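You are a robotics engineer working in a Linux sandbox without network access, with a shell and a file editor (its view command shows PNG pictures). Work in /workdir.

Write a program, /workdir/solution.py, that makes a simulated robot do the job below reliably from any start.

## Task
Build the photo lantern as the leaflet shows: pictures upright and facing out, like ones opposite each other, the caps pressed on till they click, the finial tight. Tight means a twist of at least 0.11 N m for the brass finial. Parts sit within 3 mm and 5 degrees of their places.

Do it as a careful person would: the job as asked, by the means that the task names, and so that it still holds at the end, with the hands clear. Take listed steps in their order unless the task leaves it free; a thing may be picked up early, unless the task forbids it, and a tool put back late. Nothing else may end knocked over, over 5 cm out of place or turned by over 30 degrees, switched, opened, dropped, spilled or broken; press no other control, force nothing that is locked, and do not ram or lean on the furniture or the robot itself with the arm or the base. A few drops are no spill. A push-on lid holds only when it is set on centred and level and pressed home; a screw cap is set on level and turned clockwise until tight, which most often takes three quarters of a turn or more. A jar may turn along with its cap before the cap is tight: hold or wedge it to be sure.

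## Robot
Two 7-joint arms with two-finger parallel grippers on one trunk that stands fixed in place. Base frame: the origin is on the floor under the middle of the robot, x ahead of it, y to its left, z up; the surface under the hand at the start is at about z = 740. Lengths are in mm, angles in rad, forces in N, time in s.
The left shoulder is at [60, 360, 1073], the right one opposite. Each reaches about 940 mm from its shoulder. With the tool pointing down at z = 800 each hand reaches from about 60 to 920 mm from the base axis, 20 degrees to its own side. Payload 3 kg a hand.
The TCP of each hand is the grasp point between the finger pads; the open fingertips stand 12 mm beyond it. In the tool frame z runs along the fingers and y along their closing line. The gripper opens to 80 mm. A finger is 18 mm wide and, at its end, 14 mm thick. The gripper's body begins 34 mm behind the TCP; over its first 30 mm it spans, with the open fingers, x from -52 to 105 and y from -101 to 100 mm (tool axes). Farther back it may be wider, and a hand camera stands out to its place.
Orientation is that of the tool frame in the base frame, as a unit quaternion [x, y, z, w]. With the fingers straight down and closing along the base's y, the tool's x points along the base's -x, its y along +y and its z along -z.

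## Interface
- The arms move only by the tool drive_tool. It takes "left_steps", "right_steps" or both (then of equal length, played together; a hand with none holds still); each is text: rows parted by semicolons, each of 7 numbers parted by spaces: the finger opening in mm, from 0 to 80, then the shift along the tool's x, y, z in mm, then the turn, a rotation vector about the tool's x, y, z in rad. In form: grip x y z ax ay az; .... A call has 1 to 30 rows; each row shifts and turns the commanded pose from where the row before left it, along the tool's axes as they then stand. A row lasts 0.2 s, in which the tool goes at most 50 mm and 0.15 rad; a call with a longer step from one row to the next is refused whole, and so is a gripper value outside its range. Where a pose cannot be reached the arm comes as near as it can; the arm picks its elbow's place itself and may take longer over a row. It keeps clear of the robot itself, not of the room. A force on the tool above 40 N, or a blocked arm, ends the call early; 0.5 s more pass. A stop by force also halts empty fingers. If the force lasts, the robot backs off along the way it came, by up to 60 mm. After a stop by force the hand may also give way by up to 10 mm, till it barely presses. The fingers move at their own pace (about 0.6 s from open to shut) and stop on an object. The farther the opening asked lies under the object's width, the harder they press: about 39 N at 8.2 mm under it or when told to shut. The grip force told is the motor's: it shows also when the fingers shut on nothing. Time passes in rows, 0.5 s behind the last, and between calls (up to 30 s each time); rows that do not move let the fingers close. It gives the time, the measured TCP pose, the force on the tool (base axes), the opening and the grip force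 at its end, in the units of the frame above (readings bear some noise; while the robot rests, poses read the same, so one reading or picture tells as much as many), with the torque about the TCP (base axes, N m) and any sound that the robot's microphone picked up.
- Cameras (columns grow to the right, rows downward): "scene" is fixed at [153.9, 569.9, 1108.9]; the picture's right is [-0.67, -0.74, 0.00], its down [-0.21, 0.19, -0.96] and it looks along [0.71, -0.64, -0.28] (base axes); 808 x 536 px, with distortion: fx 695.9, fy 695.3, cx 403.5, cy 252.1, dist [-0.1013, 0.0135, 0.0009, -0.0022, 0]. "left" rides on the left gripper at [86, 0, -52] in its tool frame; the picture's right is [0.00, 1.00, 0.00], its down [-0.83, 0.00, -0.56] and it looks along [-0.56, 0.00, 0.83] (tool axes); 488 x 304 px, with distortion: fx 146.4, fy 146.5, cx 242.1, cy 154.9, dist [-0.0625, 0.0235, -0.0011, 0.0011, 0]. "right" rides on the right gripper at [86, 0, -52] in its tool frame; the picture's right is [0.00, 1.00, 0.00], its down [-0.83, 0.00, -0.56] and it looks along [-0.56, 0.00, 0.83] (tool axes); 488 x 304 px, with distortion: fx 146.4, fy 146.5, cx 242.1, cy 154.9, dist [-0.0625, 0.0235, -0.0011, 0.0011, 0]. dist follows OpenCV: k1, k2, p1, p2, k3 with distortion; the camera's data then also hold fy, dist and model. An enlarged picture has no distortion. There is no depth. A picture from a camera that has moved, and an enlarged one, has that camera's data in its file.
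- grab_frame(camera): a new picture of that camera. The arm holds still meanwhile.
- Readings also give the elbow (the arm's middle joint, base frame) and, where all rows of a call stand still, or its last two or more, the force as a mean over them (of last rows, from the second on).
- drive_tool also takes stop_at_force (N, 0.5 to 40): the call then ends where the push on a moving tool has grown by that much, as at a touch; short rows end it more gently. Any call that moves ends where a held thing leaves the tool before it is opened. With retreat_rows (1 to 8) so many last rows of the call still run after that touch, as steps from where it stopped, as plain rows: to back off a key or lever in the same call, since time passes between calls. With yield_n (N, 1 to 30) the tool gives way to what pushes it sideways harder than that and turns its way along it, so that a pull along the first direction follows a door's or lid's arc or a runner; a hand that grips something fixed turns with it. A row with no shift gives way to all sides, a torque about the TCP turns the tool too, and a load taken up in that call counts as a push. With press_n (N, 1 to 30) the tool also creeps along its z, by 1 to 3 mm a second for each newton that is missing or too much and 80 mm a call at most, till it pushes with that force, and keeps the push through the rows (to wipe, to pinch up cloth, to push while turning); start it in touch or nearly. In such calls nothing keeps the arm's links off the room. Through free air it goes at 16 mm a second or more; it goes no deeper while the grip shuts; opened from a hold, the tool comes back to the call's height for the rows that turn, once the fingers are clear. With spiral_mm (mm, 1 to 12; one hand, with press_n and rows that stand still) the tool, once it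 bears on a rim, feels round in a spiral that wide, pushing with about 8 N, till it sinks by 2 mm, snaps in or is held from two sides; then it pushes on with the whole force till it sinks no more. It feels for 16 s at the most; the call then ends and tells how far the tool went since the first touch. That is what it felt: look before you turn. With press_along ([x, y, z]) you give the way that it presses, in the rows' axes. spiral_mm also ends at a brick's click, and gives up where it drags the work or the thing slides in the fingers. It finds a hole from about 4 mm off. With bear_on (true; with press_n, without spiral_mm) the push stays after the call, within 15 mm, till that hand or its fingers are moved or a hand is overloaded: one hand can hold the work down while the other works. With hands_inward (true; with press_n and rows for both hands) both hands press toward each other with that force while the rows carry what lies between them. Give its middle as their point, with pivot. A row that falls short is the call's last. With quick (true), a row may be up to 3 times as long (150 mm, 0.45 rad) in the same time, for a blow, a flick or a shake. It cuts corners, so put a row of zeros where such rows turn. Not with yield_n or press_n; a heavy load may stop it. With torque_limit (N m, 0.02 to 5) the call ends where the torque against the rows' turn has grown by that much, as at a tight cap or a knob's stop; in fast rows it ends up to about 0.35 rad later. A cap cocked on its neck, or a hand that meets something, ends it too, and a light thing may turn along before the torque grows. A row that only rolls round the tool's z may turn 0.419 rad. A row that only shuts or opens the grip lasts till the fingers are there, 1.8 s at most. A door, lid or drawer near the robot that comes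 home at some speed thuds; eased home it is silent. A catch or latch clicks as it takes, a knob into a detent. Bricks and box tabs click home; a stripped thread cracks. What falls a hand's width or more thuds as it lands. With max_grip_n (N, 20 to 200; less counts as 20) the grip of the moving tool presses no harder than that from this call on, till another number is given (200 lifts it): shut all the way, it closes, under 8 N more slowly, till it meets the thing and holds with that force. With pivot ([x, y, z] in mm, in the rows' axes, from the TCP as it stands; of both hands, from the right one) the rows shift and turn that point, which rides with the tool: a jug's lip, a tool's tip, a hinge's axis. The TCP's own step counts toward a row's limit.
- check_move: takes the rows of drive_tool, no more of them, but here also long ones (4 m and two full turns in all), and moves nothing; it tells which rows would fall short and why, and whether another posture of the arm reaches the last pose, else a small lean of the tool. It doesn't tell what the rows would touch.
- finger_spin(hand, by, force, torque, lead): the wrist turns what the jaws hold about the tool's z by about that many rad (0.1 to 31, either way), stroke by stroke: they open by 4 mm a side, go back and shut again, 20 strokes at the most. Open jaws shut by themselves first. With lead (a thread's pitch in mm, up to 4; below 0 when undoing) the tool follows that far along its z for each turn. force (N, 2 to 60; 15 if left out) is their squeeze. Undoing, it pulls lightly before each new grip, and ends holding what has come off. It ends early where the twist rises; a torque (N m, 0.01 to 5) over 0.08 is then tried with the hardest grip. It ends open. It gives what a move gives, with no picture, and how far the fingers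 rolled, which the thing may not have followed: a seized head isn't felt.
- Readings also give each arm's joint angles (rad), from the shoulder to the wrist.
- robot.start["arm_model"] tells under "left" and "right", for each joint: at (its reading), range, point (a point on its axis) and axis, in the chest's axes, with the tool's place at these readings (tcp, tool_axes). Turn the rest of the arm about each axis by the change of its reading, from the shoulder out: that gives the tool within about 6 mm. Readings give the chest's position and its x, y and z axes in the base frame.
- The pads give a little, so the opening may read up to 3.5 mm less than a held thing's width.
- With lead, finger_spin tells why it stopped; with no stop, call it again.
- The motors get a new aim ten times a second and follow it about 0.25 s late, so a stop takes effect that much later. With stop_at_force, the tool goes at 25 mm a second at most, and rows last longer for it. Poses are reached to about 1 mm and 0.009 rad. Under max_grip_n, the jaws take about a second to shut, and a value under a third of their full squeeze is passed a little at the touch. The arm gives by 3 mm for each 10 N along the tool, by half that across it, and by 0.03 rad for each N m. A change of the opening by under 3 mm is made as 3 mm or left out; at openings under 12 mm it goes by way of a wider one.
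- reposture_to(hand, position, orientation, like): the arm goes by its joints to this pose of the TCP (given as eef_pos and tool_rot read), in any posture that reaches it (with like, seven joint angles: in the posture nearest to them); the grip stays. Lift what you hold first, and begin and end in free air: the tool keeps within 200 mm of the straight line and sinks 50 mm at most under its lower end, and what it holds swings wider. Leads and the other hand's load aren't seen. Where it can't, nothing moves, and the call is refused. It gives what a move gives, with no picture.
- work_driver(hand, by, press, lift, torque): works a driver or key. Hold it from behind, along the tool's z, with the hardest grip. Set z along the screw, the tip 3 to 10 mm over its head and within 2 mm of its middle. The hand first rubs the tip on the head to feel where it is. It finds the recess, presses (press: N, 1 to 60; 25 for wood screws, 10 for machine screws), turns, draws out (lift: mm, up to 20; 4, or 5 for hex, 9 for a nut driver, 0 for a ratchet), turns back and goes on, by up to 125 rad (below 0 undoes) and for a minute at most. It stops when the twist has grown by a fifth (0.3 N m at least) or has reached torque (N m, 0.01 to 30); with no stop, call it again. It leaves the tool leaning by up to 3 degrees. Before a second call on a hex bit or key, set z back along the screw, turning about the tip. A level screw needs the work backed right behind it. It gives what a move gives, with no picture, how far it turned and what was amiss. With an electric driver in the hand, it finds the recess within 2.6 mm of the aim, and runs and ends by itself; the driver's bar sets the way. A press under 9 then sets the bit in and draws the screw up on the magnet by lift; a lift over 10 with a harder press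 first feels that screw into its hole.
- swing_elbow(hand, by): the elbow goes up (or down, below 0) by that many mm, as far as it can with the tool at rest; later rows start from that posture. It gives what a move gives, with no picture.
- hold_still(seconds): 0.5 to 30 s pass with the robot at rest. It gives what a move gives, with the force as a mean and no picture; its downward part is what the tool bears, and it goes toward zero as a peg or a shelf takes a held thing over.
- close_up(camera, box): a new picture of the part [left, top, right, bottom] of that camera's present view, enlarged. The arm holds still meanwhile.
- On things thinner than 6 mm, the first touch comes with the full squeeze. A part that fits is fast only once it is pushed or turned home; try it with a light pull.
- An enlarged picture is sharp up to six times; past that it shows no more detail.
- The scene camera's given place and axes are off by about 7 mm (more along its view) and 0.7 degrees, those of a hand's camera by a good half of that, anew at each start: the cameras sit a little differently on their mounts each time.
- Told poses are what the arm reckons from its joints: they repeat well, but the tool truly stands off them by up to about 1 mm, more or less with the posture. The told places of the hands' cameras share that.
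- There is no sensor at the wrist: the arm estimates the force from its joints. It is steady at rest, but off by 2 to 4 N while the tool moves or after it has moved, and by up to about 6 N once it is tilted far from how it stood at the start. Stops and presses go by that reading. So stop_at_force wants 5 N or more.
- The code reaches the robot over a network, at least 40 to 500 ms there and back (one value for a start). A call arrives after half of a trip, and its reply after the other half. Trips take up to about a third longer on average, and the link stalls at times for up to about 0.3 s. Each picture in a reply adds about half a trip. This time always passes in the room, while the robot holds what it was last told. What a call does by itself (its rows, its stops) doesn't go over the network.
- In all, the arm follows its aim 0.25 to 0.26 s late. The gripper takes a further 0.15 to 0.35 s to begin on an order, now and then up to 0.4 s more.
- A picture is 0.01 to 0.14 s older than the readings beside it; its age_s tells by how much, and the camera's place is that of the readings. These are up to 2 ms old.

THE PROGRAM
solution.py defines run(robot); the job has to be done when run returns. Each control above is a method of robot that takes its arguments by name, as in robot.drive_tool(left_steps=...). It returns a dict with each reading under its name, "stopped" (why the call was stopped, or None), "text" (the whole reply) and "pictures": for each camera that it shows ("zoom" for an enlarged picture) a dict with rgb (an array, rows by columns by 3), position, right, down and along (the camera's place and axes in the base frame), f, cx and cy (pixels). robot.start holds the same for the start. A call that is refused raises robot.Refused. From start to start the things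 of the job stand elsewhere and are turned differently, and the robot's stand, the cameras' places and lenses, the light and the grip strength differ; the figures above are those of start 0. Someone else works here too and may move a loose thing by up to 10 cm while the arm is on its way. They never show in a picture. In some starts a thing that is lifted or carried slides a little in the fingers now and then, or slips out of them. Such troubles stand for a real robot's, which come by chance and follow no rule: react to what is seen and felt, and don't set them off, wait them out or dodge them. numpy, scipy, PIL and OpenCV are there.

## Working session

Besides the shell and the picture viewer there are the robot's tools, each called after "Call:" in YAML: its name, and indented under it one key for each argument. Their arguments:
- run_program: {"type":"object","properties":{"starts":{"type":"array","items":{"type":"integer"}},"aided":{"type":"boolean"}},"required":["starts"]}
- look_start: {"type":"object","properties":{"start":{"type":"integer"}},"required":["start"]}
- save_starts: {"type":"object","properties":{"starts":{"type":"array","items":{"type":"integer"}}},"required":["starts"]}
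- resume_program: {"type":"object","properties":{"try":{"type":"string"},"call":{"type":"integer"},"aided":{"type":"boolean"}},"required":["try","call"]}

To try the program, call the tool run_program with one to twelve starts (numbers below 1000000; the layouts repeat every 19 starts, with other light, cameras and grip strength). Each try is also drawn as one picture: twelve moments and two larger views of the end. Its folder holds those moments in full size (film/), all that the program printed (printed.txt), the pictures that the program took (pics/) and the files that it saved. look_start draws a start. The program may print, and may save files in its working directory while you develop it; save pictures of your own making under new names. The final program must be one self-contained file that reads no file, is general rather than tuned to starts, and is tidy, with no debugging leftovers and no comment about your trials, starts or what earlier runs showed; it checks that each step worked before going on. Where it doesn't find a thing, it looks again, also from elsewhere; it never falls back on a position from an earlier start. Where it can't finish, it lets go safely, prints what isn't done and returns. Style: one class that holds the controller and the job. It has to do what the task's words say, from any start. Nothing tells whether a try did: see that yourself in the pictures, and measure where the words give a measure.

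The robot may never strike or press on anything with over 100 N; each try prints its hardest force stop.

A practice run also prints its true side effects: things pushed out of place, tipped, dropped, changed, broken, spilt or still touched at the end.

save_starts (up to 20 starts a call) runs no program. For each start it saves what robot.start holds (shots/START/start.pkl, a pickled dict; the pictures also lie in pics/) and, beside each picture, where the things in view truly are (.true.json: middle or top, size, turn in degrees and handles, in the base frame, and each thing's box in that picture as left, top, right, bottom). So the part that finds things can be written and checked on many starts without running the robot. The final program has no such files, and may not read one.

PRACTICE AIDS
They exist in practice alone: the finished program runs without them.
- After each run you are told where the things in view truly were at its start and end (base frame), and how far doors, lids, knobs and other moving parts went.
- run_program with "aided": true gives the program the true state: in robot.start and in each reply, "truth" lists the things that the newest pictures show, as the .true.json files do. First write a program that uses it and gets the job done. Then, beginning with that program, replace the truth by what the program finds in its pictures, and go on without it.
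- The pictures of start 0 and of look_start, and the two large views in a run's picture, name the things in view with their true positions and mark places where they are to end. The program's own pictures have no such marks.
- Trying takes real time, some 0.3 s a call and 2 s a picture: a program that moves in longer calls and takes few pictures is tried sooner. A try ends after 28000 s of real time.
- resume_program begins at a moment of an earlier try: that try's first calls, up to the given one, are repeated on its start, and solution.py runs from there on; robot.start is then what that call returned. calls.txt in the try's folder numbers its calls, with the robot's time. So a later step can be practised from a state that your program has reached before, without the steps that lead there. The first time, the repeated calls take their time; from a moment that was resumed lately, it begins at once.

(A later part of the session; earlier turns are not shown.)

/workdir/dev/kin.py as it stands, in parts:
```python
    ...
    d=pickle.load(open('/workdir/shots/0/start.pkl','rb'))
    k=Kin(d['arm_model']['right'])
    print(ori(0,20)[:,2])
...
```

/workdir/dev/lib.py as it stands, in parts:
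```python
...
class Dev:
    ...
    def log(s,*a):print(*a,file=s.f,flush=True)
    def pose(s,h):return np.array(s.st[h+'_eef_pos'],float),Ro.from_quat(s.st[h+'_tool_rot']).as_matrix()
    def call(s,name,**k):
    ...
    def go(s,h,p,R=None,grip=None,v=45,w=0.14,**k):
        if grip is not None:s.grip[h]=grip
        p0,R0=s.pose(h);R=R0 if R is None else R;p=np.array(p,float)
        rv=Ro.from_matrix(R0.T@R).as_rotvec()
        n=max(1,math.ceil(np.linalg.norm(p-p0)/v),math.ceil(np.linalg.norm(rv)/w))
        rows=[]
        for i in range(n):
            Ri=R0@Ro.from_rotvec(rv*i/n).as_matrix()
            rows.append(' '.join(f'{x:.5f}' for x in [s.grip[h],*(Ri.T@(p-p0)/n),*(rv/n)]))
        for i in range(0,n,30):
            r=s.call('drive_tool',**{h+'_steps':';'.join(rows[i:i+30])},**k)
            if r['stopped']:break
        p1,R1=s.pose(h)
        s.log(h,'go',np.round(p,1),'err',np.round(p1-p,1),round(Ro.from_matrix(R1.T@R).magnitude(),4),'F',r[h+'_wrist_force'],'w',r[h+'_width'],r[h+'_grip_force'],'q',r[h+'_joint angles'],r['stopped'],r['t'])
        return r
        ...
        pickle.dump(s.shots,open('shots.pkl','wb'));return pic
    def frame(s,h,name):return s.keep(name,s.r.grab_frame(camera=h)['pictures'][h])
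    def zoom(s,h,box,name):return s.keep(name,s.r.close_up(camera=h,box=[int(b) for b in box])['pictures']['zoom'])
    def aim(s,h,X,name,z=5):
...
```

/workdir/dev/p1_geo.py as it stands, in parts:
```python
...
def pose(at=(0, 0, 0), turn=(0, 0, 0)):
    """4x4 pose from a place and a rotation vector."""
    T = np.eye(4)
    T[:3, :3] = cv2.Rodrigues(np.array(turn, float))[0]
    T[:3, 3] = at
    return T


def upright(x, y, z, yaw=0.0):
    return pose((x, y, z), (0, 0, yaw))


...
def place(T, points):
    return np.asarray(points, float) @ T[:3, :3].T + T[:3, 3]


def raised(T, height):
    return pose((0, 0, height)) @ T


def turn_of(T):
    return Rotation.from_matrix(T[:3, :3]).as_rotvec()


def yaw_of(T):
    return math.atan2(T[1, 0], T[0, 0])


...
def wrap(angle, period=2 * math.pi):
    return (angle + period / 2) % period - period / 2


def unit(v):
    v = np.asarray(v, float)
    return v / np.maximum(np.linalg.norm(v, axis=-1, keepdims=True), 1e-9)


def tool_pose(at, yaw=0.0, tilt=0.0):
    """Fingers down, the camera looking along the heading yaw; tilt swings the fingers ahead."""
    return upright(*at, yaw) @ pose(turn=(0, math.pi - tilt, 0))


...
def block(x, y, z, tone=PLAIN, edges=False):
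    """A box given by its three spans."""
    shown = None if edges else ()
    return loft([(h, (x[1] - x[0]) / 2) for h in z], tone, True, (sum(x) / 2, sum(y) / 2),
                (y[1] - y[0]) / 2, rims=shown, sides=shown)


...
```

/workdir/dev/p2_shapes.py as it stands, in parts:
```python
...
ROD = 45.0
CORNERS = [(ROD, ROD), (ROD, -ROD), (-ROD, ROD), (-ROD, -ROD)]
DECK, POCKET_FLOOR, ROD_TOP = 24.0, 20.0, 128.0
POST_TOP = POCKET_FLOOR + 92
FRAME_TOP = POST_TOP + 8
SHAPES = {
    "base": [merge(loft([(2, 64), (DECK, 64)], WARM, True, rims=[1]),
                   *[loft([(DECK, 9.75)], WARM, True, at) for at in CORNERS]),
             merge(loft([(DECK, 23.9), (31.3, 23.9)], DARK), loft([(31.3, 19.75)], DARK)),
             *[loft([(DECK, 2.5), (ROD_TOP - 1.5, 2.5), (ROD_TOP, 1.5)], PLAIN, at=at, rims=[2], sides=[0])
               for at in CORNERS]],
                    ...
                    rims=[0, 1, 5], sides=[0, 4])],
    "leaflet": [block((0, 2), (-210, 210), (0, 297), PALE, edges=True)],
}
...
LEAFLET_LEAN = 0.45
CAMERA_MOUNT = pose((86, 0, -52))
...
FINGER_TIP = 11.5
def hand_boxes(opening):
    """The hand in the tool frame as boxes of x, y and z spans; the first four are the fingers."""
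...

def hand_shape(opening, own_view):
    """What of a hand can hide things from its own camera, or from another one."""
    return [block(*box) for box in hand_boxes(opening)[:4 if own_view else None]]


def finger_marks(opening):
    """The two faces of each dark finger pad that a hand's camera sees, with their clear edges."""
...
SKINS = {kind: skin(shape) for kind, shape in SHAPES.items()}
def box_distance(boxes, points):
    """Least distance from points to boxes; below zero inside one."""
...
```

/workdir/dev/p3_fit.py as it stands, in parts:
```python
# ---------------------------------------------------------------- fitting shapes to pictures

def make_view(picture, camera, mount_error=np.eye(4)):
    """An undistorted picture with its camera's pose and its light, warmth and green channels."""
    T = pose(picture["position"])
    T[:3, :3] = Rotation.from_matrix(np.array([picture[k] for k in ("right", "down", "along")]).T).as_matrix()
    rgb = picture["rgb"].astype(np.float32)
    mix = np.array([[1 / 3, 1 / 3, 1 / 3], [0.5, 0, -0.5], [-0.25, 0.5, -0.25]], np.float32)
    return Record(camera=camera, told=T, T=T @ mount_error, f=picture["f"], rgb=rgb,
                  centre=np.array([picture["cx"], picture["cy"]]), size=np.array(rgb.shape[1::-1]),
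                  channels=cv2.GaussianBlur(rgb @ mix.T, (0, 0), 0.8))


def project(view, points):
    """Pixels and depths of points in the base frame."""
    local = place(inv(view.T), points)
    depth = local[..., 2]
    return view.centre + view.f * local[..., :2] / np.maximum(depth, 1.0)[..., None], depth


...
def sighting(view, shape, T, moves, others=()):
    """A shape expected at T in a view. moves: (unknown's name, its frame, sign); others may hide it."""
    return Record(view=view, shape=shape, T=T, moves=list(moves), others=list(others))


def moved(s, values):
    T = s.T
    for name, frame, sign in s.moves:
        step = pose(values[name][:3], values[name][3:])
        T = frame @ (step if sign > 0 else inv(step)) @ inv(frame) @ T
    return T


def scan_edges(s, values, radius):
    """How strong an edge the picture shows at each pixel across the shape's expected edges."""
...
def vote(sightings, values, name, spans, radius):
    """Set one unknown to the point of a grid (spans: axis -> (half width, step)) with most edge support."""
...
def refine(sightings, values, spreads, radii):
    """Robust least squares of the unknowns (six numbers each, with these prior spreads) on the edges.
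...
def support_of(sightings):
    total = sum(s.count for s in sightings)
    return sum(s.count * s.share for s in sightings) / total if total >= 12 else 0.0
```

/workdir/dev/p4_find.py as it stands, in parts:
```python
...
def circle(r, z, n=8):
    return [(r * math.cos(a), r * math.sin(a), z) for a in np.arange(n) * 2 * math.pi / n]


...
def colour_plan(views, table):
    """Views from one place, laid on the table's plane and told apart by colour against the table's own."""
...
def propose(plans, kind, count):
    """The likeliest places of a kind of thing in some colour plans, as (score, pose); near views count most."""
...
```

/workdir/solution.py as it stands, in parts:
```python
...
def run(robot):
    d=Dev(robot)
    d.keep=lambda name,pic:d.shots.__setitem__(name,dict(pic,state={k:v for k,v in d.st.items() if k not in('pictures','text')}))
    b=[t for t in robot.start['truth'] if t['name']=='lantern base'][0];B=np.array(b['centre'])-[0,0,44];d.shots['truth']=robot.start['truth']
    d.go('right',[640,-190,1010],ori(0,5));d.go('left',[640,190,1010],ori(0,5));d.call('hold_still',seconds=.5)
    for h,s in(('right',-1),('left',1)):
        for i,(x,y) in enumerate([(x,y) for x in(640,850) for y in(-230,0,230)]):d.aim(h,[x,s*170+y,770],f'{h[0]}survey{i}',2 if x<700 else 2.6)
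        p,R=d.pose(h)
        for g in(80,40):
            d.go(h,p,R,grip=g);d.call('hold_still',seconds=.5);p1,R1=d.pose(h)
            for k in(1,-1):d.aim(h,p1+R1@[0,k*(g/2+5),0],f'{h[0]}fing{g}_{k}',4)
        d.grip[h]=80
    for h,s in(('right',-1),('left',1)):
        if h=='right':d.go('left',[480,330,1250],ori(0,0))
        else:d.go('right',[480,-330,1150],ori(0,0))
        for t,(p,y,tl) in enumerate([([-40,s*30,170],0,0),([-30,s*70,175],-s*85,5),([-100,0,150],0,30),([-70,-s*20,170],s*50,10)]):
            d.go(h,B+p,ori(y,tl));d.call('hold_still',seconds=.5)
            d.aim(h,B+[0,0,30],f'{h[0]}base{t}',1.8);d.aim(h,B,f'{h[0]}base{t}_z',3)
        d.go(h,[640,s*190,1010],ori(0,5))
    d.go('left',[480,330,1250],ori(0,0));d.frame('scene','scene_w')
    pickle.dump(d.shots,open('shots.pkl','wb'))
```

View /tmp/a.png

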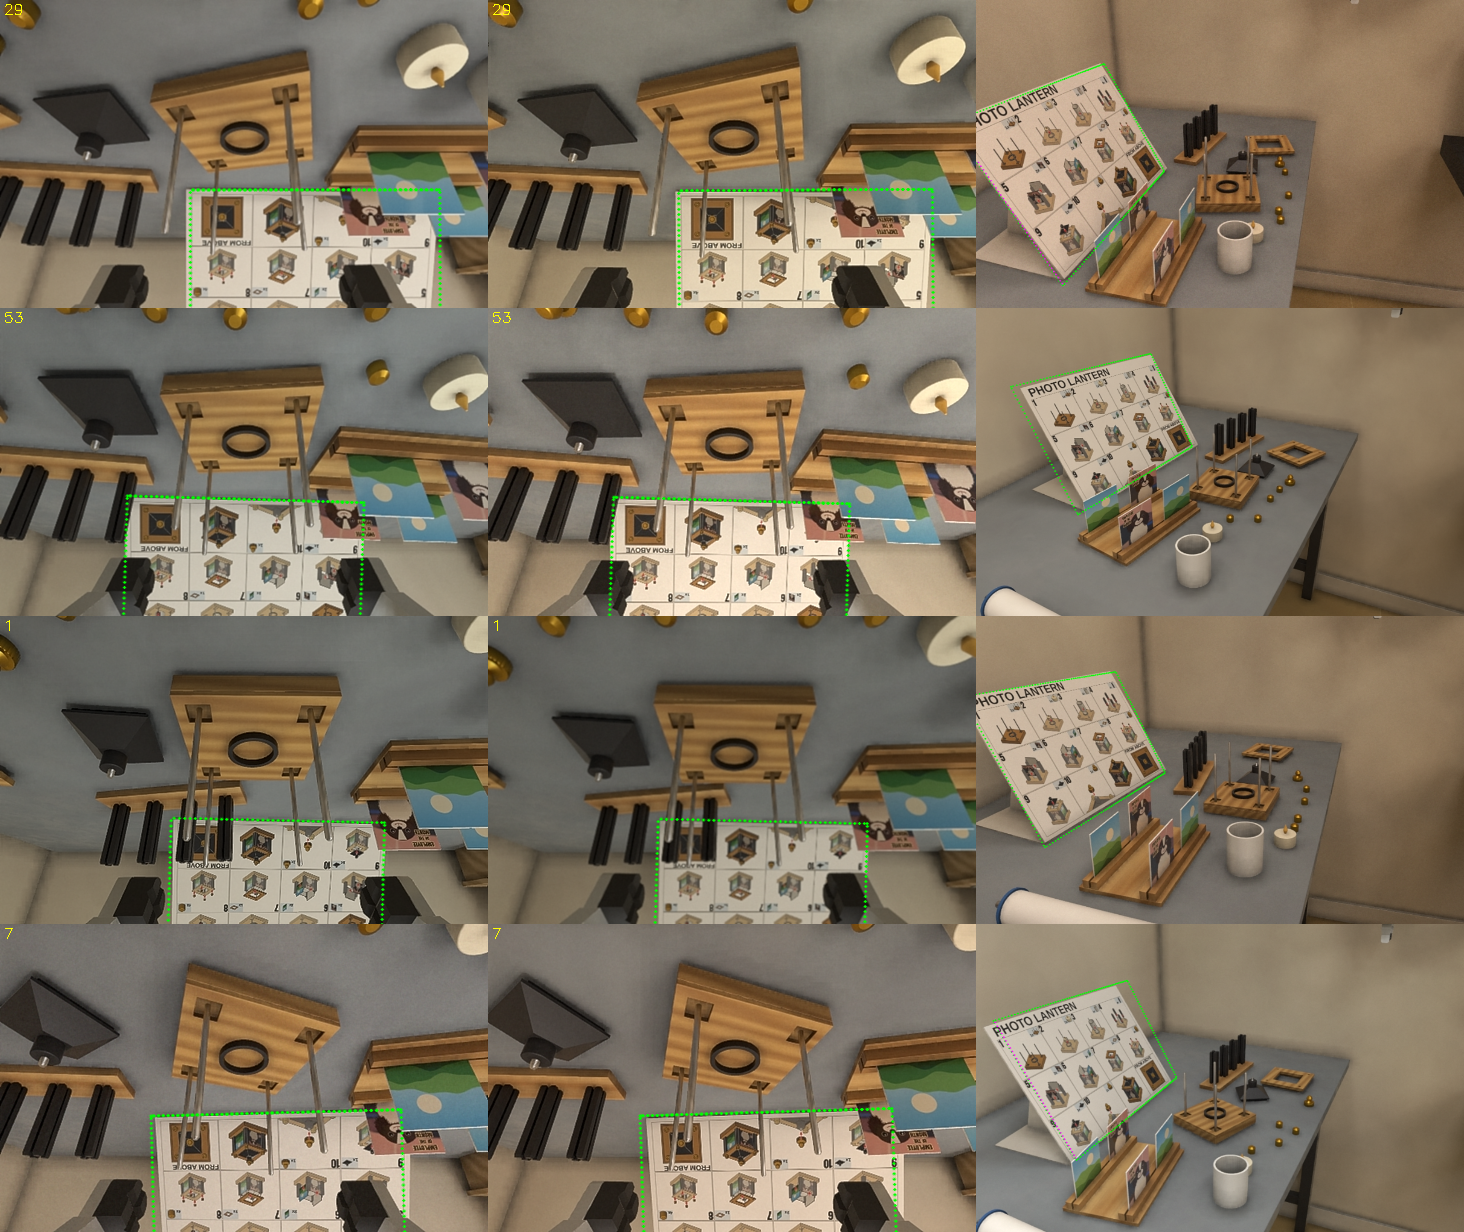

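```bash
cd /workdir/dev; python3 - <<'EOF'
s=open('p2_shapes.py').read()
s=s.replace('''    "leaflet": [''','''    "rail": [block((-18, 18), (-52, 52), (-8, 14))],
    "board": [block((-28, 28), (-28, 28), (-12, 0))],
    "leaflet": [''')
s=s.replace("block((0, 2), (-210, 210), (0, 297), PALE, edges=True)","block((0, 2), (-225, 225), (0, 300))")
open('p2_shapes.py','w').write(s)
s=open('p3_fit.py').read()
a=s.index('def make_view');b=s.index('def project')
s=s[:a]+'''def make_view(picture, camera, tool_at=None):
    """An undistorted picture with its camera's told pose and its light, warmth and green channels."""
    told, tool = pose(picture["position"]), None
    told[:3, :3] = Rotation.from_matrix(np.array([picture[k] for k in ("right", "down", "along")]).T).as_matrix()
    if tool_at is not None:
        tool = told @ inv(CAMERA_MOUNT)
        tool[:3, 3] = tool_at
        told = tool @ CAMERA_MOUNT
    rgb = picture["rgb"].astype(np.float32)
    mix = np.array([[1 / 3, 1 / 3, 1 / 3], [0.5, 0, -0.5], [-0.25, 0.5, -0.25]], np.float32)
    return Record(camera=camera, told=told, T=told, tool=tool, f=picture["f"], rgb=rgb,
                  centre=np.array([picture["cx"], picture["cy"]]), size=np.array(rgb.shape[1::-1]),
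                  channels=cv2.GaussianBlur(rgb @ mix.T, (0, 0), 0.8))


'''+s[b:]
open('p3_fit.py','w').write(s)
EOF
cat > p5_job.py <<'EOF'
# ---------------------------------------------------------------- the job

def part(count, seats, entry, height, width, folds, yaws=(0,), spots=((0, 0),), spare=14, squeeze=200, score=0.6):
    """A kind of part: its seats on the base and how far over them it first meets the lantern; how high and
    how wide it is held, with which turns of the hand and where; into how many like turns it falls."""
    return Record(**locals())


SIDES = [upright(0, 0, DECK, k * 90 * DEG) @ pose((-ROD, 0, 0)) for k in range(4)]
PANE = dict(entry=POST_TOP - DECK, height=84.5, width=2.4, folds=1, yaws=(90, -90), spots=[(0, y) for y in (0, -18, 18)],
            spare=10, score=0.55)
KIT = {
    "base": part(1, [], 0, DECK + 13, 47.8, 4, yaws=range(0, 90, 15), score=0.5),
    "light": part(1, [pose((0, 0, DECK))], 7.3, 20.5, 37.8, 24),
    "tube": part(1, [pose((0, 0, DECK))], 7.3, 62, 56, 24, squeeze=20, score=0.4),
    "post": part(4, [pose((*at, POCKET_FLOOR)) for at in CORNERS], ROD_TOP - POCKET_FLOOR, 86, 18, 4, score=0.9),
    "dog": part(2, SIDES, **PANE),
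    "hills": part(2, SIDES, **PANE),
    "frame": part(1, [pose((0, 0, POST_TOP))], ROD_TOP - POST_TOP, 6.5, 25, 4, yaws=(90, -90), spots=[(45.5, 0)]),
    "cap": part(4, [pose((*at, FRAME_TOP)) for at in CORNERS], ROD_TOP - FRAME_TOP, 14.5, 14.8, 24),
    "roof": part(1, [pose((0, 0, FRAME_TOP - 7))], 7, 43.5, 21.6, 4, yaws=range(0, 90, 15)),
    "finial": part(1, [pose((0, 0, FRAME_TOP - 7 + 44.8))], 8.2, 13.5, 24, 24),
}
STEPS = ("light", "tube", "post", "dog", "hills", "frame", "cap", "roof", "finial")
PANES = ("dog", "hills")
FULL_STRETCH = 712.0
MOUNT_SPREAD = np.array([4, 4, 6, 0.005, 0.005, 0.005])
SCENE_SPREAD = np.array([8, 8, 16, 0.012, 0.012, 0.012])
POSE_SPREAD = np.array([0.3, 0.3, 0.3, 0.0007, 0.0007, 0.0007])
Setback = RuntimeError


class LanternBuilder:
    """Finds the kit, then takes one part after the other, lines it up by eye and seats it by feel."""

    def __init__(self, robot):
        self.robot = robot
        self.state = dict(robot.start)
        self.lenses = {name: dict(picture, rgb=None, size=np.array(picture["rgb"].shape[1::-1]))
                       for name, picture in robot.start["pictures"].items()}
        self.mounts = {name: np.zeros(6) for name in self.lenses}
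        self.hands = [Record(name=name, side=side, grip=80.0, load=None, hold=None,
                             shoulder=np.add(robot.start["chest position"], robot.start["arm_model"][name]["point"][1]))
                      for name, side in (("left", 1), ("right", -1))]
        self.table = 740.0
        self.things = []
        self.base = None

    # ------------------------------------------------------------ moving

    def call(self, control, **arguments):
        reply = getattr(self.robot, control)(**arguments)
        self.state.update(reply)
        for hand in self.hands:
            if hand.load:
                hand.load.T = self.tool(hand) @ hand.hold
        return reply

    def read(self, hand, name):
        return self.state[f"{hand.name}_{name}"]

    def tool(self, hand):
        return pose(self.read(hand, "eef_pos"), Rotation.from_quat(self.read(hand, "tool_rot")).as_rotvec())

    def drive(self, hand, rows, **options):
        """Play rows; gives why they were stopped, or None."""
        for first in range(0, len(rows), 30):
            text = ";".join(" ".join(f"{v:.5f}" for v in (hand.grip, *row)) for row in rows[first:first + 30])
            stopped = self.call("drive_tool", **{hand.name + "_steps": text}, **options)["stopped"]
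            if stopped:
                return stopped
        return None

    def go(self, hand, path, step=45.0, **options):
        """Straight from pose to pose, at most step mm a row."""
        T, rows = self.tool(hand), []
        for goal in path:
            distance, angle = gap(T, goal)
            n = max(1, math.ceil(distance / step), math.ceil(angle / 0.14))
            shift, turn = (goal[:3, 3] - T[:3, 3]) / n, turn_of(inv(T) @ goal) / n
            for _ in range(n):
                rows.append((*(shift @ T[:3, :3]), *turn))
                T = pose(shift) @ T @ pose(turn=turn)
        return self.drive(hand, rows, **options)

    def settle(self, hand, goal, point=(0, 0, 0), within=0.3):
        """Nudge the tool until a point that rides with it reads where it would be at goal."""
        for _ in range(4):
            T = self.tool(hand)
            miss = place(T, point) - place(goal, point)
            if math.hypot(*miss[:2]) < within and abs(miss[2]) < 0.7 and gap(T, goal)[1] < 0.006:
                return
            self.go(hand, [goal], 10)
        if gap(self.tool(hand), goal)[0] > 2.5:
            raise Setback("the arm does not get there")

    def set_grip(self, hand, opening, **options):
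        hand.grip = min(80.0, opening)
        self.drive(hand, [np.zeros(6)] * 2, **options)

    @staticmethod
    def stretch(hand, T):
        """How far the wrist has to be from the shoulder for this tool pose."""
        away = T[:3, 3] - 207 * T[:3, 2] - hand.shoulder
        along = away @ T[:3, 2]
        return math.hypot(along, np.linalg.norm(away - along * T[:3, 2]) - 88)

    @staticmethod
    def twist(hand, T):
        """The tool's heading, and how far that is from the middle of the last joint's range."""
        away = T[:3, 3] - hand.shoulder
        middle = math.atan2(away[1], away[0]) - hand.side * 45 * DEG
        off = wrap(math.atan2(-T[0, 1], T[1, 1]) - middle)
        return middle + off, off

    def drawn_in(self, hand, T, limit=FULL_STRETCH - 12):
        """The pose, drawn toward the shoulder as far as the arm's length and the leaflet ask."""
        back = pose((*(5 * unit(hand.shoulder[:2] - T[:2, 3])), 0))
        leaflets = [thing for thing in self.things if thing.kind == "leaflet"]
        for _ in range(60):
            if self.stretch(hand, T) < limit and self.clearance(T, hand.grip, leaflets) > 12:
                break
            T = back @ T
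        return T

    def lifted(self, hand, T):
        """The pose, raised till the hand and its load pass over everything on the bench."""
        points = hand_corners(hand.grip)
        if hand.load:
            points = np.vstack([points, place(hand.hold, SKINS[hand.load.kind])])
        tops = [place(thing.T, SKINS[thing.kind])[:, 2].max() for thing in self.lying_about() if thing.kind != "leaflet"]
        return raised(T, max(0.0, max(tops + [self.table + ROD_TOP]) + 18 - place(T, points)[:, 2].min()))

    def travel(self, hand, goal):
        """Up, across and down to just over goal, turning the way that the last joint allows."""
        here = self.tool(hand)
        ends = [self.lifted(hand, T) for T in (here, goal)]
        yaws = [self.twist(hand, T)[0] for T in ends]
        first, last = (pose(turn=(0, 0, -yaw))[:3, :3] @ T[:3, :3] for yaw, T in zip(yaws, ends))
        swing = Rotation.from_matrix(first.T @ last).as_rotvec()
        n = 1 + int(max(gap(*ends)[0] / 42, (abs(yaws[1] - yaws[0]) + np.linalg.norm(swing)) / 0.15))
        path = [self.drawn_in(hand, ends[0], FULL_STRETCH)] if gap(here, ends[0])[0] > 1 else []
        for s in np.arange(1, n) / n:
            T = upright(*(ends[0][:3, 3] * (1 - s) + ends[1][:3, 3] * s), yaws[0] * (1 - s) + yaws[1] * s)
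            T[:3, :3] = T[:3, :3] @ first @ pose(turn=swing * s)[:3, :3]
            path.append(self.drawn_in(hand, self.lifted(hand, T)))
        path.append(self.drawn_in(hand, ends[1], FULL_STRETCH + 1))
        stopped = self.go(hand, path)
        if stopped:
            raise Setback(f"stopped on the way: {stopped}")
        if gap(self.tool(hand), path[-1])[0] > 8:
            raise Setback("the arm does not get there")

    def park(self, hand):
        rest = tool_pose((470, 330 * hand.side, self.table + (500 if hand.side > 0 else 380)))
        if gap(self.tool(hand), rest)[0] > 20:
            self.travel(hand, rest)

    def other(self, hand):
        return self.hands[hand is self.hands[0]]

    # ------------------------------------------------------------ looking

    def lying_about(self):
        return [thing for thing in self.things if all(thing is not hand.load for hand in self.hands)]

    def snap(self, camera, points, margin=10.0):
        """An enlarged picture that takes in these points."""
        lens = self.lenses[camera]
        hand = next((hand for hand in self.hands if hand.name == camera), None)
        if hand:
            told = self.tool(hand) @ CAMERA_MOUNT
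        else:
            told = pose(lens["position"])
            told[:3, :3] = np.array([lens[k] for k in ("right", "down", "along")]).T
        error = pose(self.mounts[camera][:3], self.mounts[camera][3:])
        local = place(inv(told @ error), np.reshape(points, (-1, 3)))
        depth = np.maximum(local[:, 2:], 20.0)
        ray = np.clip(local[:, :2] / depth, -1.7, 1.7)
        r2 = (ray ** 2).sum(axis=1, keepdims=True)
        pixels = (lens["cx"], lens["cy"]) + lens["f"] * ray * (1 + lens["dist"][0] * r2 + lens["dist"][1] * r2 ** 2)
        border = lens["f"] * margin / depth
        low, high = (np.clip(p, 0, lens["size"]) for p in ((pixels - border).min(axis=0), (pixels + border).max(axis=0)))
        half = lens["size"] / 2 * np.clip(((high - low) / lens["size"]).max(), 1 / 6, 0.62)
        middle = np.clip((low + high) / 2, half, lens["size"] - half)
        picture = self.robot.close_up(camera=camera, box=[int(v) for v in (*(middle - half), *(middle + half))])
        view = make_view(picture["pictures"]["zoom"], camera, self.read(hand, "eef_pos") if hand else None)
        view.T = view.told @ error
        view.opening = self.read(hand, "width") if hand else None
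        view.hands = [(hand_shape(self.read(h, "width"), h is hand), self.tool(h)) for h in self.hands]
        return view

    def snap_thing(self, camera, thing, margin=10.0):
        return self.snap(camera, place(thing.T, SKINS[thing.kind][::5]), margin)

    def sight(self, view, thing, moves):
        """A thing as it should show in a view, with whatever may stand in its way."""
        eye, middle = view.T[:3, 3], thing.T[:3, 3]
        line = eye + np.outer(np.linspace(0, 1, 25), middle - eye)
        others = [(SHAPES[other.kind], other.T) for other in self.things if other is not thing
                  and np.linalg.norm(line - other.T[:3, 3], axis=1).min() < 190 and other.kind != "leaflet"]
        return sighting(view, SHAPES[thing.kind], thing.T, moves, others + view.hands)

    def shift_thing(self, thing, T):
        """Note a thing's new pose; what is built on the base goes along with it."""
        if thing is self.base:
            for other in self.things:
                if other.seat is not None:
                    other.T = T @ inv(thing.T) @ other.T
        thing.T = T

    def locate(self, thing, views, reach, turn=0.12, rise=0.0, lean=0.0):
        """Fit a thing's pose to views, looking so far round its present one; gives the pose and its support."""
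        spans = {0: (reach, reach / 8), 1: (reach, reach / 8)}
        if KIT[thing.kind].folds <= 4 and turn:
            spans[5] = (turn, turn / 4 if turn < 0.3 else 0.1)
        if rise > 1:
            spans[2] = (rise, 1.0)
        lean_x = 0.0 if thing.kind in PANES and not lean else lean
        lean_y = max(lean, 0.03) if thing.kind in PANES else lean
        values = {"thing": np.zeros(6)}
        sightings = [self.sight(view, thing, [("thing", thing.T, 1)]) for view in views]
        vote(sightings, values, "thing", spans, 1.5 * max(reach, rise) + 30 * min(turn, 0.2))
        spread = np.array([reach, reach, max(rise, 0.3), lean_x, lean_y, turn if 5 in spans else 0])
        refine(sightings, values, {"thing": spread}, (2.5, 1.5, 1.0, 0.7))
        return moved(sightings[0], values), self.judge(sightings, values)

    def judge(self, sightings, values):
        return support_of(sightings)

    def survey(self, attempt=0):
        """Colour plans of the bench, from both sides, by the hands that are free."""
        free = [hand for hand in self.hands if not hand.load]
        x, y = ((620, 190), (660, 260), (570, 130))[attempt % 3]
        plans = []
        for side in (1, -1):
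            hand = max(free, key=lambda hand: hand.side * side)
            if len(free) == 1:
                self.park(self.other(hand))
            hand.grip = 80.0
            across = side * y if hand.side == side else side * 40
            self.travel(hand, tool_pose((x, across, self.table + 290), tilt=12 * DEG))
            views = [self.snap(hand.name, [(ahead, across + aside, self.table + 20)], margin)
                     for ahead, margin in ((650, 135), (880, 135)) for aside in (-250, 0, 230)]
            plans.append(colour_plan(views, self.table))
        return plans

    def find(self, kind, plans, count):
        """Add up to count things of a kind, at the best places in the plans that nothing else takes."""
        views = [view for plan in plans for view in plan.views]
        found = []
        for score, T in propose(plans, kind, count + 6):
            thing = Record(kind=kind, T=T, seat=None)
            if kind == "leaflet":
                if T[0, 3] > self.base.T[0, 3] + 50 and not found:
                    thing.T = T @ pose(turn=(0, LEAFLET_LEAN, 0))
                    found.append(thing)
            elif score > KIT[kind].score and not self.taken(thing, found):
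                thing.T, support = self.locate(thing, views, 8, 0.8 if kind == "post" else 0.12)
                thing.merit = score + support * (kind not in ("cap", "finial"))
                if support > 0.5 or kind not in ("base", "frame"):
                    found.append(thing)
        if kind != "leaflet":
            found = sorted(found, key=lambda thing: -thing.merit)[:count]
        self.things += found
        return found

    def taken(self, thing, more):
        """Whether a thing's place is within another one, or behind the leaflet."""
        for other in self.lying_about() + more:
            at = place(inv(other.T), thing.T[:3, 3])
            size = np.abs(SKINS[other.kind][:, :2]).max(axis=0)
            if other.kind == "leaflet":
                if at[0] > -10 and abs(at[1]) < size[1] + 60:
                    return True
            elif other.kind in KIT and (np.abs(at[:2]) < size + 6).all():
                return True
        return False

    def find_base(self):
        for attempt in range(3):
            plans = self.survey(attempt)
            old = self.things
            self.things = []
            found = self.find("base", plans, 1)
            self.things = old
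            if found and self.base is None:
                self.base = found[0]
                self.things.append(self.base)
            if found:
                T = found[0].T
                turn = wrap(yaw_of(self.base.T) - yaw_of(T), 90 * DEG)
                self.shift_thing(self.base, upright(*T[:2, 3], self.table, yaw_of(self.base.T) - turn))
                return plans
        raise Setback("the base is not to be seen")

    def take_stock(self, plans=None):
        """Find the base and every part that is still loose."""
        plans = plans or self.find_base()
        self.things = [thing for thing in self.things if thing is self.base or thing.seat is not None
                       or thing.kind not in KIT or any(thing is hand.load for hand in self.hands)]
        for attempt in range(1, 4):
            for kind in ("leaflet", "frame", "roof", "tube", "light", "dog", "hills", "post", "finial", "cap"):
                missing = self.missing(kind)
                if missing:
                    self.find(kind, plans, missing)
            if attempt == 3 or not any(self.missing(kind) for kind in STEPS):
                break
            plans = self.survey(attempt)
        if not any(thing.kind in ("rail", "board") for thing in self.things):
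            self.things += [Record(kind="board" if thing.kind == "post" else "rail", seat=None,
                                   T=upright(*thing.T[:3, 3], yaw_of(thing.T)))
                            for thing in self.things if thing.kind in ("post",) + PANES]

    def missing(self, kind):
        return (KIT[kind].count if kind in KIT else 1) - sum(thing.kind == kind for thing in self.things)

    # ------------------------------------------------------------ learning how the cameras sit

    def calibrate_on_fingers(self, hand):
        sightings = []
        for opening in (40, 80):
            self.set_grip(hand, opening)
            self.call("hold_still", seconds=0.5)
            for side in (1, -1):
                view = self.snap(hand.name, place(self.tool(hand), (0, side * (opening / 2 + 5), 0)), 26)
                sightings.append(sighting(view, finger_marks(view.opening), view.tool, [("mount", view.told, -1)]))
        values = {"mount": np.zeros(6)}
        for s in sightings:
            s.view.T = s.view.told
        vote(sightings, values, "mount", {0: (12.8, 0.8), 1: (12.8, 0.8), 2: (19.5, 1.5)}, 22)
        refine(sightings, values, {"mount": MOUNT_SPREAD}, (2, 1.5, 1, 0.6))
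        if self.judge(sightings, values) < 0.7:
            raise Setback(f"the {hand.name} camera does not show the fingers")
        self.mounts[hand.name] = values["mount"]
        return sightings

    def calibrate_on_base(self, hand, sightings):
        """Views of the base from four sides tell how the camera is turned on its mount."""
        self.park(self.other(hand))
        values, spreads = {"mount": self.mounts[hand.name].copy(), "base": np.zeros(6)}, {"mount": MOUNT_SPREAD}
        spreads["base"] = np.array([3, 3, 3, 0, 0, 0.02])
        sightings, base = list(sightings), self.base.T
        for n, (x, y, yaw, tilt) in enumerate([(-100, 0, 0, 28), (-70, -20, 50, 10), (-40, 30, 0, 0), (-30, 70, -85, 5)]):
            at = base[:3, 3] + (x, y * hand.side, 225)
            self.travel(hand, self.drawn_in(hand, tool_pose(at, yaw * hand.side * DEG, tilt * DEG)))
            self.call("hold_still", seconds=0.5)
            views = [self.snap_thing(hand.name, self.base, 4), self.snap(hand.name, base[:3, 3] + 64 * UP, 45)]
            T, support = self.locate(self.base, views, 6, 0.04)
            if support < 0.75 or gap(T, base)[0] > (4 if n else 9):
                raise Setback("the base has moved")
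            base = self.base.T = T if n == 0 else base
            values[n], spreads[n] = np.zeros(6), POSE_SPREAD
            for view in views:
                view.T = view.told
                moves = [("base", base, 1), (n, pose(view.tool[:3, 3]), -1), ("mount", view.told, -1)]
                sightings.append(sighting(view, SHAPES["base"], base, moves, view.hands))
        refine(sightings, values, spreads, (3, 2, 1.5, 1, 0.8))
        self.judge(sightings[-2:], values)
        self.mounts[hand.name] = values["mount"]
        self.base.T = base @ pose(values["base"][:3], values["base"][3:])
        self.table = self.base.T[2, 3]

    def calibrate_scene(self):
        views = [self.snap_thing("scene", self.base, 30)]
        values = {"mount": np.zeros(6)}
        sightings = [self.sight(view, self.base, [("mount", view.told, -1)]) for view in views]
        vote(sightings, values, "mount", {0: (32, 0.8), 1: (32, 0.8)}, 45)
        refine(sightings, values, {"mount": SCENE_SPREAD * (2, 2, 1, 1, 1, 1)}, (4, 3, 2, 1.5, 1, 0.7))
        self.mounts["scene"] = values["mount"]
        self.scene_helps = self.judge(sightings, values) > 0.55

    def get_ready(self):
        for hand in self.hands:
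            self.travel(hand, tool_pose((620, 190 * hand.side, self.table + 290), tilt=12 * DEG))
        fingers = {hand.name: self.calibrate_on_fingers(hand) for hand in self.hands}
        self.take_stock()
        for hand in self.hands[::-1]:
            for attempt in range(4):
                try:
                    self.calibrate_on_base(hand, fingers[hand.name])
                    break
                except Setback:
                    if attempt == 3:
                        raise
                    self.take_stock()
        self.park(self.hands[0])
        self.calibrate_scene()

    # ------------------------------------------------------------ choosing a hand and a grip

    def clearance(self, T, opening, things):
        """How near the hand at T comes to these things, the table and the bench's ends."""
        corners = place(T, hand_corners(opening))
        room = min(corners[:, 2].min() - self.table + 2, WORK_Y[1] - np.abs(corners[:, 1]).max() + 0)
        back = inv(T)
        points = [place(back @ thing.T, SKINS[thing.kind]) for thing in things
                  if np.linalg.norm(thing.T[:3, 3] - T[:3, 3]) < (700 if thing.kind == "leaflet" else 330)]
        points = np.vstack(points + [np.zeros((0, 3))])
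        near = (np.abs(points[:, 0] - 28) < 100) & (np.abs(points[:, 1]) < 122) & (points[:, 2] < 32)
        return min(room, box_distance(hand_boxes(opening), points[near]))

    def effort(self, hand, T, rise, opening, things, bound):
        """How awkward a tool pose is, with the way straight up from it; infinite where it won't do."""
        stretch = max(self.stretch(hand, raised(T, h)) for h in (0, rise))
        twist = abs(self.twist(hand, T)[1]) / DEG
        if stretch > FULL_STRETCH or twist > 152:
            return math.inf
        cost = (max(stretch - 685, 0) / 14) ** 2 + (max(twist - 90, 0) / 45) ** 2 + stretch / 400 + twist / 400
        if cost >= bound:
            return math.inf
        room = self.clearance(T, opening, things)
        return cost + max(9 - room, 0) ** 2 / 16 if room > 1 else math.inf

    def easiest(self, hand, thing, T, grip, rise, things, bound, leans=(0,)):
        """The least awkward of the like ways to put the tool to a thing at T, as (effort, tool pose)."""
        kit, best = KIT[thing.kind], (math.inf, None)
        for lean in leans:
            for k in range(kit.folds):
                tool = T @ pose(turn=(0, 0, 2 * math.pi * k / kit.folds)) @ grip @ pose(turn=(lean * DEG, 0, 0))
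                extra = abs(lean) * 0.6
                cost = extra + self.effort(hand, tool, rise, kit.width + kit.spare, things, min(bound, best[0]) - extra)
                if cost < best[0]:
                    best = (cost, tool)
        return best

    def plan(self, thing, goal):
        """The best hand and grip to take a thing and put it at goal."""
        kit = KIT[thing.kind]
        things = [other for other in self.things if other is not thing]
        best = Record(cost=math.inf)
        leans = sorted(range(-18, 19, 2), key=abs) if thing.kind in PANES else (0,)
        for tilt in [0] if thing.kind == "finial" else sorted(range(-50, 51, 5), key=abs):
            dip = FINGER_TIP * (math.cos(tilt * DEG) - 1) + 9 * abs(math.sin(tilt * DEG))
            for hand, yaw, spot in itertools.product(self.hands, kit.yaws, kit.spots):
                cost = (tilt / 20) ** 2 + (0.5 if spot != kit.spots[0] else 0)
                if cost + 2.5 >= best.cost:
                    continue
                grip = tool_pose((*spot, kit.height + dip), yaw * DEG, tilt * DEG)
                putting = self.easiest(hand, thing, goal, grip, kit.entry + 10, things, best.cost - cost - 1.2)
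                if putting[1] is None:
                    continue
                cost += putting[0]
                taking = self.easiest(hand, thing, thing.T, grip, 40, things, best.cost - cost, leans)
                if cost + taking[0] < best.cost:
                    best = Record(cost=cost + taking[0], hand=hand, thing=thing, grip=grip,
                                  take=inv(thing.T) @ taking[1], put=putting[1])
        return best

    def free_seats(self, kind):
        """The sets of seats that the loose things of a kind may still go to."""
        built = [thing for thing in self.things if thing.seat is not None]
        if kind not in PANES:
            return [[seat for seat in KIT[kind].seats
                     if not any(thing.kind == kind and gap(thing.seat, seat)[0] < 1 for thing in built)]]
        sets = []
        for pair in (SIDES[0::2], SIDES[1::2]):
            there = {i: thing.kind for thing in built if thing.kind in PANES
                     for i, seat in enumerate(pair) if gap(thing.seat, seat)[0] < 1}
            if set(there.values()) <= {kind} and len(there) == sum(thing.kind == kind for thing in built):
                sets.append([seat for i, seat in enumerate(pair) if i not in there])
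        return sets

    def share_out(self, kind, seats):
        """Plans that pair the loose things of a kind with these seats, at the least effort in all."""
        loose = [thing for thing in self.things if thing.kind == kind and thing.seat is None]
        if len(loose) < len(seats):
            raise Setback(f"a {kind} is not to be seen")
        plans = [[self.plan(thing, self.base.T @ seat) for thing in loose] for seat in seats]
        for seat, row in zip(seats, plans):
            for plan in row:
                plan.seat = seat
        return min(([row[i] for row, i in zip(plans, order)] for order in itertools.permutations(range(len(seats)))),
                   key=lambda chosen: sum(plan.cost for plan in chosen))

    def choose(self, kind):
        """The plan for the next thing of a kind: the far seats come first."""
        best = (math.inf, None)
        for n, seats in enumerate(self.free_seats(kind)):
            plans = self.share_out(kind, seats)
            cost = sum(plan.cost for plan in plans) + 6 * n
            if kind == "dog" and len(seats) == 2:
                cost += sum(plan.cost for plan in self.share_out("hills", SIDES[1 - n::2]))
            if cost < best[0]:
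                best = (cost, max(plans, key=lambda plan: (self.base.T @ plan.seat)[0, 3]))
        if best[1] is None:
            raise Setback(f"no grip reaches for the {kind}")
        return best[1]

    # ------------------------------------------------------------ taking a part

    def follow(self, plan, reach):
        """Look at the thing that is to be taken; gives the tool pose that takes it."""
        thing = plan.thing
        view = self.snap_thing(plan.hand.name, thing, reach + 4)
        T, support = self.locate(thing, [view], reach, 0.02 * reach)
        if support < 0.5:
            raise Setback(f"the {thing.kind} is not where it was")
        self.shift_thing(thing, T)
        return T @ plan.take

    def take(self, plan):
        hand, thing, kit = plan.hand, plan.thing, KIT[plan.thing.kind]
        self.park(self.other(hand))
        hand.grip = min(80.0, kit.width + kit.spare)
        goal = thing.T @ plan.take
        self.travel(hand, goal)
        goal = self.follow(plan, 8)
        over = SKINS[thing.kind][:, 2].max() - kit.height + 28
        for height, options in ((over, {}), (0, dict(stop_at_force=9))):
            if self.go(hand, [raised(goal, height)], 30, **options):
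                raise Setback(f"the hand met something over the {thing.kind}")
            goal = self.follow(plan, 4)
            self.settle(hand, raised(goal, height), within=0.6)
        self.set_grip(hand, 0, max_grip_n=kit.squeeze)
        if not kit.width - 5 < self.read(hand, "width") < kit.width + 2:
            raise Setback(f"the fingers missed the {thing.kind}")
        hand.load, hand.hold = thing, inv(plan.grip)
        if self.go(hand, [raised(self.tool(hand), 20)], 5) or self.go(hand, [raised(self.tool(hand), 25)], 10):
            raise Setback(f"the {thing.kind} does not come up")

    # ------------------------------------------------------------ seating a part

    def watch_load(self, plan, reach):
        """Measure the load and the lantern together, by the hand's camera and the scene's."""
        hand, thing, kit = plan.hand, plan.thing, KIT[plan.thing.kind]
        tool, base = self.tool(hand), self.base.T
        mouth = raised(base @ plan.seat, kit.entry)
        meeting = np.vstack([place(T, SKINS[thing.kind][SKINS[thing.kind][:, 2] < 12]) for T in (mouth, thing.T)])
        views = [self.snap_thing(hand.name, thing, 6), self.snap_thing(hand.name, self.base, 5),
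                 self.snap(hand.name, meeting, 8)]
        if self.scene_helps:
            views += [self.snap_thing("scene", thing, 8), self.snap_thing("scene", self.base, 8)]
        values = {name: np.zeros(6) for name in ("base", "load", "scene")}
        spreads = dict(base=np.array([reach, reach, 0.6, 0.001, 0.001, 0.004 * reach]),
                       load=np.array([3, 0.5, 3, 0.01, 0.05, 0.01]), scene=np.array([1.5, 1.5, 1.5, 0.001, 0.001, 0.002]))
        hosts = [self.base] + [other for other in self.things if other.seat is not None and other.kind in ("frame", "roof")]
        of_load, of_base = [], []
        for view in views:
            drift = [("scene", base, 1)] if view.camera == "scene" else []
            of_load.append(self.sight(view, thing, [("load", tool, 1)] + drift))
            for host in hosts:
                own = [] if host is self.base else [(host.kind, host.T, 1)]
                values[host.kind] = np.zeros(6)
                spreads.setdefault(host.kind, np.array([0.5, 0.5, 0.4, 0.002, 0.002, 0.01]))
                of_base.append(self.sight(view, host, own + [("base", base, 1)] + drift))
        near = [[s for s in group if s.view.camera != "scene"] for group in (of_load, of_base)]
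        vote(near[0], values, "load", {0: (reach, 0.5), 2: (reach, 0.7), 4: (0.02 * reach, 0.012)}, 2.5 * reach)
        vote(near[1], values, "base", {0: (reach, 0.6), 1: (reach, 0.6), 5: (0.008 * reach, 0.01)}, 2 * reach)
        refine(of_load + of_base, values, spreads, (2, 1.4, 1, 0.7))
        self.judge(of_load + of_base, values)
        if support_of(near[0]) < 0.45:
            raise Setback(f"the {thing.kind} is not in the fingers as it should be")
        if support_of(near[1]) < 0.5:
            raise Setback("the base is not where it was")
        thing.T = moved(near[0][0], values)
        hand.hold = inv(tool) @ thing.T
        for host, s in zip(hosts, near[1]):
            self.shift_thing(host, moved(s, values))

    def seat_goal(self, plan):
        """The tool pose that has the load in its seat."""
        thing, hand = plan.thing, plan.hand
        seat = self.base.T @ plan.seat
        host = {"roof": "frame", "finial": "roof"}.get(thing.kind)
        if host:
            host = next(other for other in self.things if other.kind == host)
            seat = host.T @ inv(host.seat) @ plan.seat
        folds = KIT[thing.kind].folds
        turn = yaw_of(inv(seat) @ plan.put @ hand.hold)
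        turn -= wrap(turn, 2 * math.pi / folds) if folds <= 4 else 0
        return seat @ pose(turn=(0, 0, turn)) @ inv(hand.hold)

    def line_up(self, plan):
        """Bring the load just over its seat, till the cameras show it in line."""
        hand, kit = plan.hand, KIT[plan.thing.kind]
        self.travel(hand, raised(self.seat_goal(plan), kit.entry + 6))
        self.watch_load(plan, 7)
        if self.go(hand, [raised(self.seat_goal(plan), kit.entry + 6)], 20):
            raise Setback(f"the {plan.thing.kind} met something over its seat")
        for _ in range(4):
            self.settle(hand, raised(self.seat_goal(plan), kit.entry + 4), hand.hold[:3, 3])
            self.watch_load(plan, 3)
            miss, angle = self.out_of_line(plan)
            if miss < 0.45 and angle < 0.009:
                return

    def out_of_line(self, plan):
        hand = plan.hand
        now, seated = self.tool(hand) @ hand.hold, self.seat_goal(plan) @ hand.hold
        return float(np.linalg.norm((now - seated)[:2, 3])), gap(now, seated)[1]

    def height_over_seat(self, plan):
        return (self.tool(plan.hand) @ plan.hand.hold - self.seat_goal(plan) @ plan.hand.hold)[2, 3]

    def lower(self, plan):
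        """Feel the load down into its seat; gives how far over the seat it stopped."""
        kit, goal = KIT[plan.thing.kind], self.seat_goal(plan)
        legs = [(kit.entry - 6, 1.5), (kit.entry / 2, 5), (7, 5)] if kit.entry > 30 else []
        for height, step in legs + [(-1.5, 1.5)]:
            if self.go(plan.hand, [raised(goal, height)], step, stop_at_force=7):
                break
        return self.height_over_seat(plan)

    def let_go(self, plan):
        hand, kit = plan.hand, KIT[plan.thing.kind]
        self.set_grip(hand, kit.width + min(kit.spare, 10))
        hand.load = None
        self.go(hand, [raised(self.tool(hand), 30)], 15)

    def confirm(self, plan):
        """Look whether the thing sits in its seat."""
        thing = plan.thing
        views = [self.snap_thing(plan.hand.name, thing, 8)]
        T, support = self.locate(thing, views, 2, 0.04, rise=6, lean=0.01)
        seat = self.base.T @ plan.seat
        print(thing.kind, np.round((inv(seat) @ T)[:3, 3], 1), round(support, 2))
        thing.T = T

    def install(self, kind):
        plan = self.choose(kind)
        hand, thing = plan.hand, plan.thing
        self.take(plan)
        for attempt in range(3):
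            self.line_up(plan)
            left = self.lower(plan)
            if left < 1.5 or kind in ("cap", "finial"):
                break
        else:
            raise Setback(f"the {kind} does not go in")
        if kind == "cap":
            self.drive(hand, [np.zeros(6)] * 10, press_n=28, press_along=list(-UP @ self.tool(hand)[:3, :3]))
        if kind == "finial":
            self.call("finger_spin", hand=hand.name, by=25, force=15, torque=0.17, lead=1.0)
        T = self.seat_goal(plan) @ hand.hold
        self.let_go(plan)
        thing.T, thing.seat = T, plan.seat @ pose(turn=(0, 0, yaw_of(inv(self.base.T @ plan.seat) @ T)))
        self.confirm(plan)

    def build(self):
        if self.base is None:
            self.get_ready()
        for kind in STEPS:
            while sum(thing.kind == kind and thing.seat is not None for thing in self.things) < KIT[kind].count:
                self.install(kind)
        for hand in self.hands:
            self.park(hand)


def run(robot):
    LanternBuilder(robot).build()
EOF
python3 - <<'EOF'
s=open('/workdir/dev/p2_shapes.py').read()
s=s.replace('''def hand_shape(''','''def hand_corners(opening):
    return np.array([corner for box in hand_boxes(opening) for corner in itertools.product(*box)])


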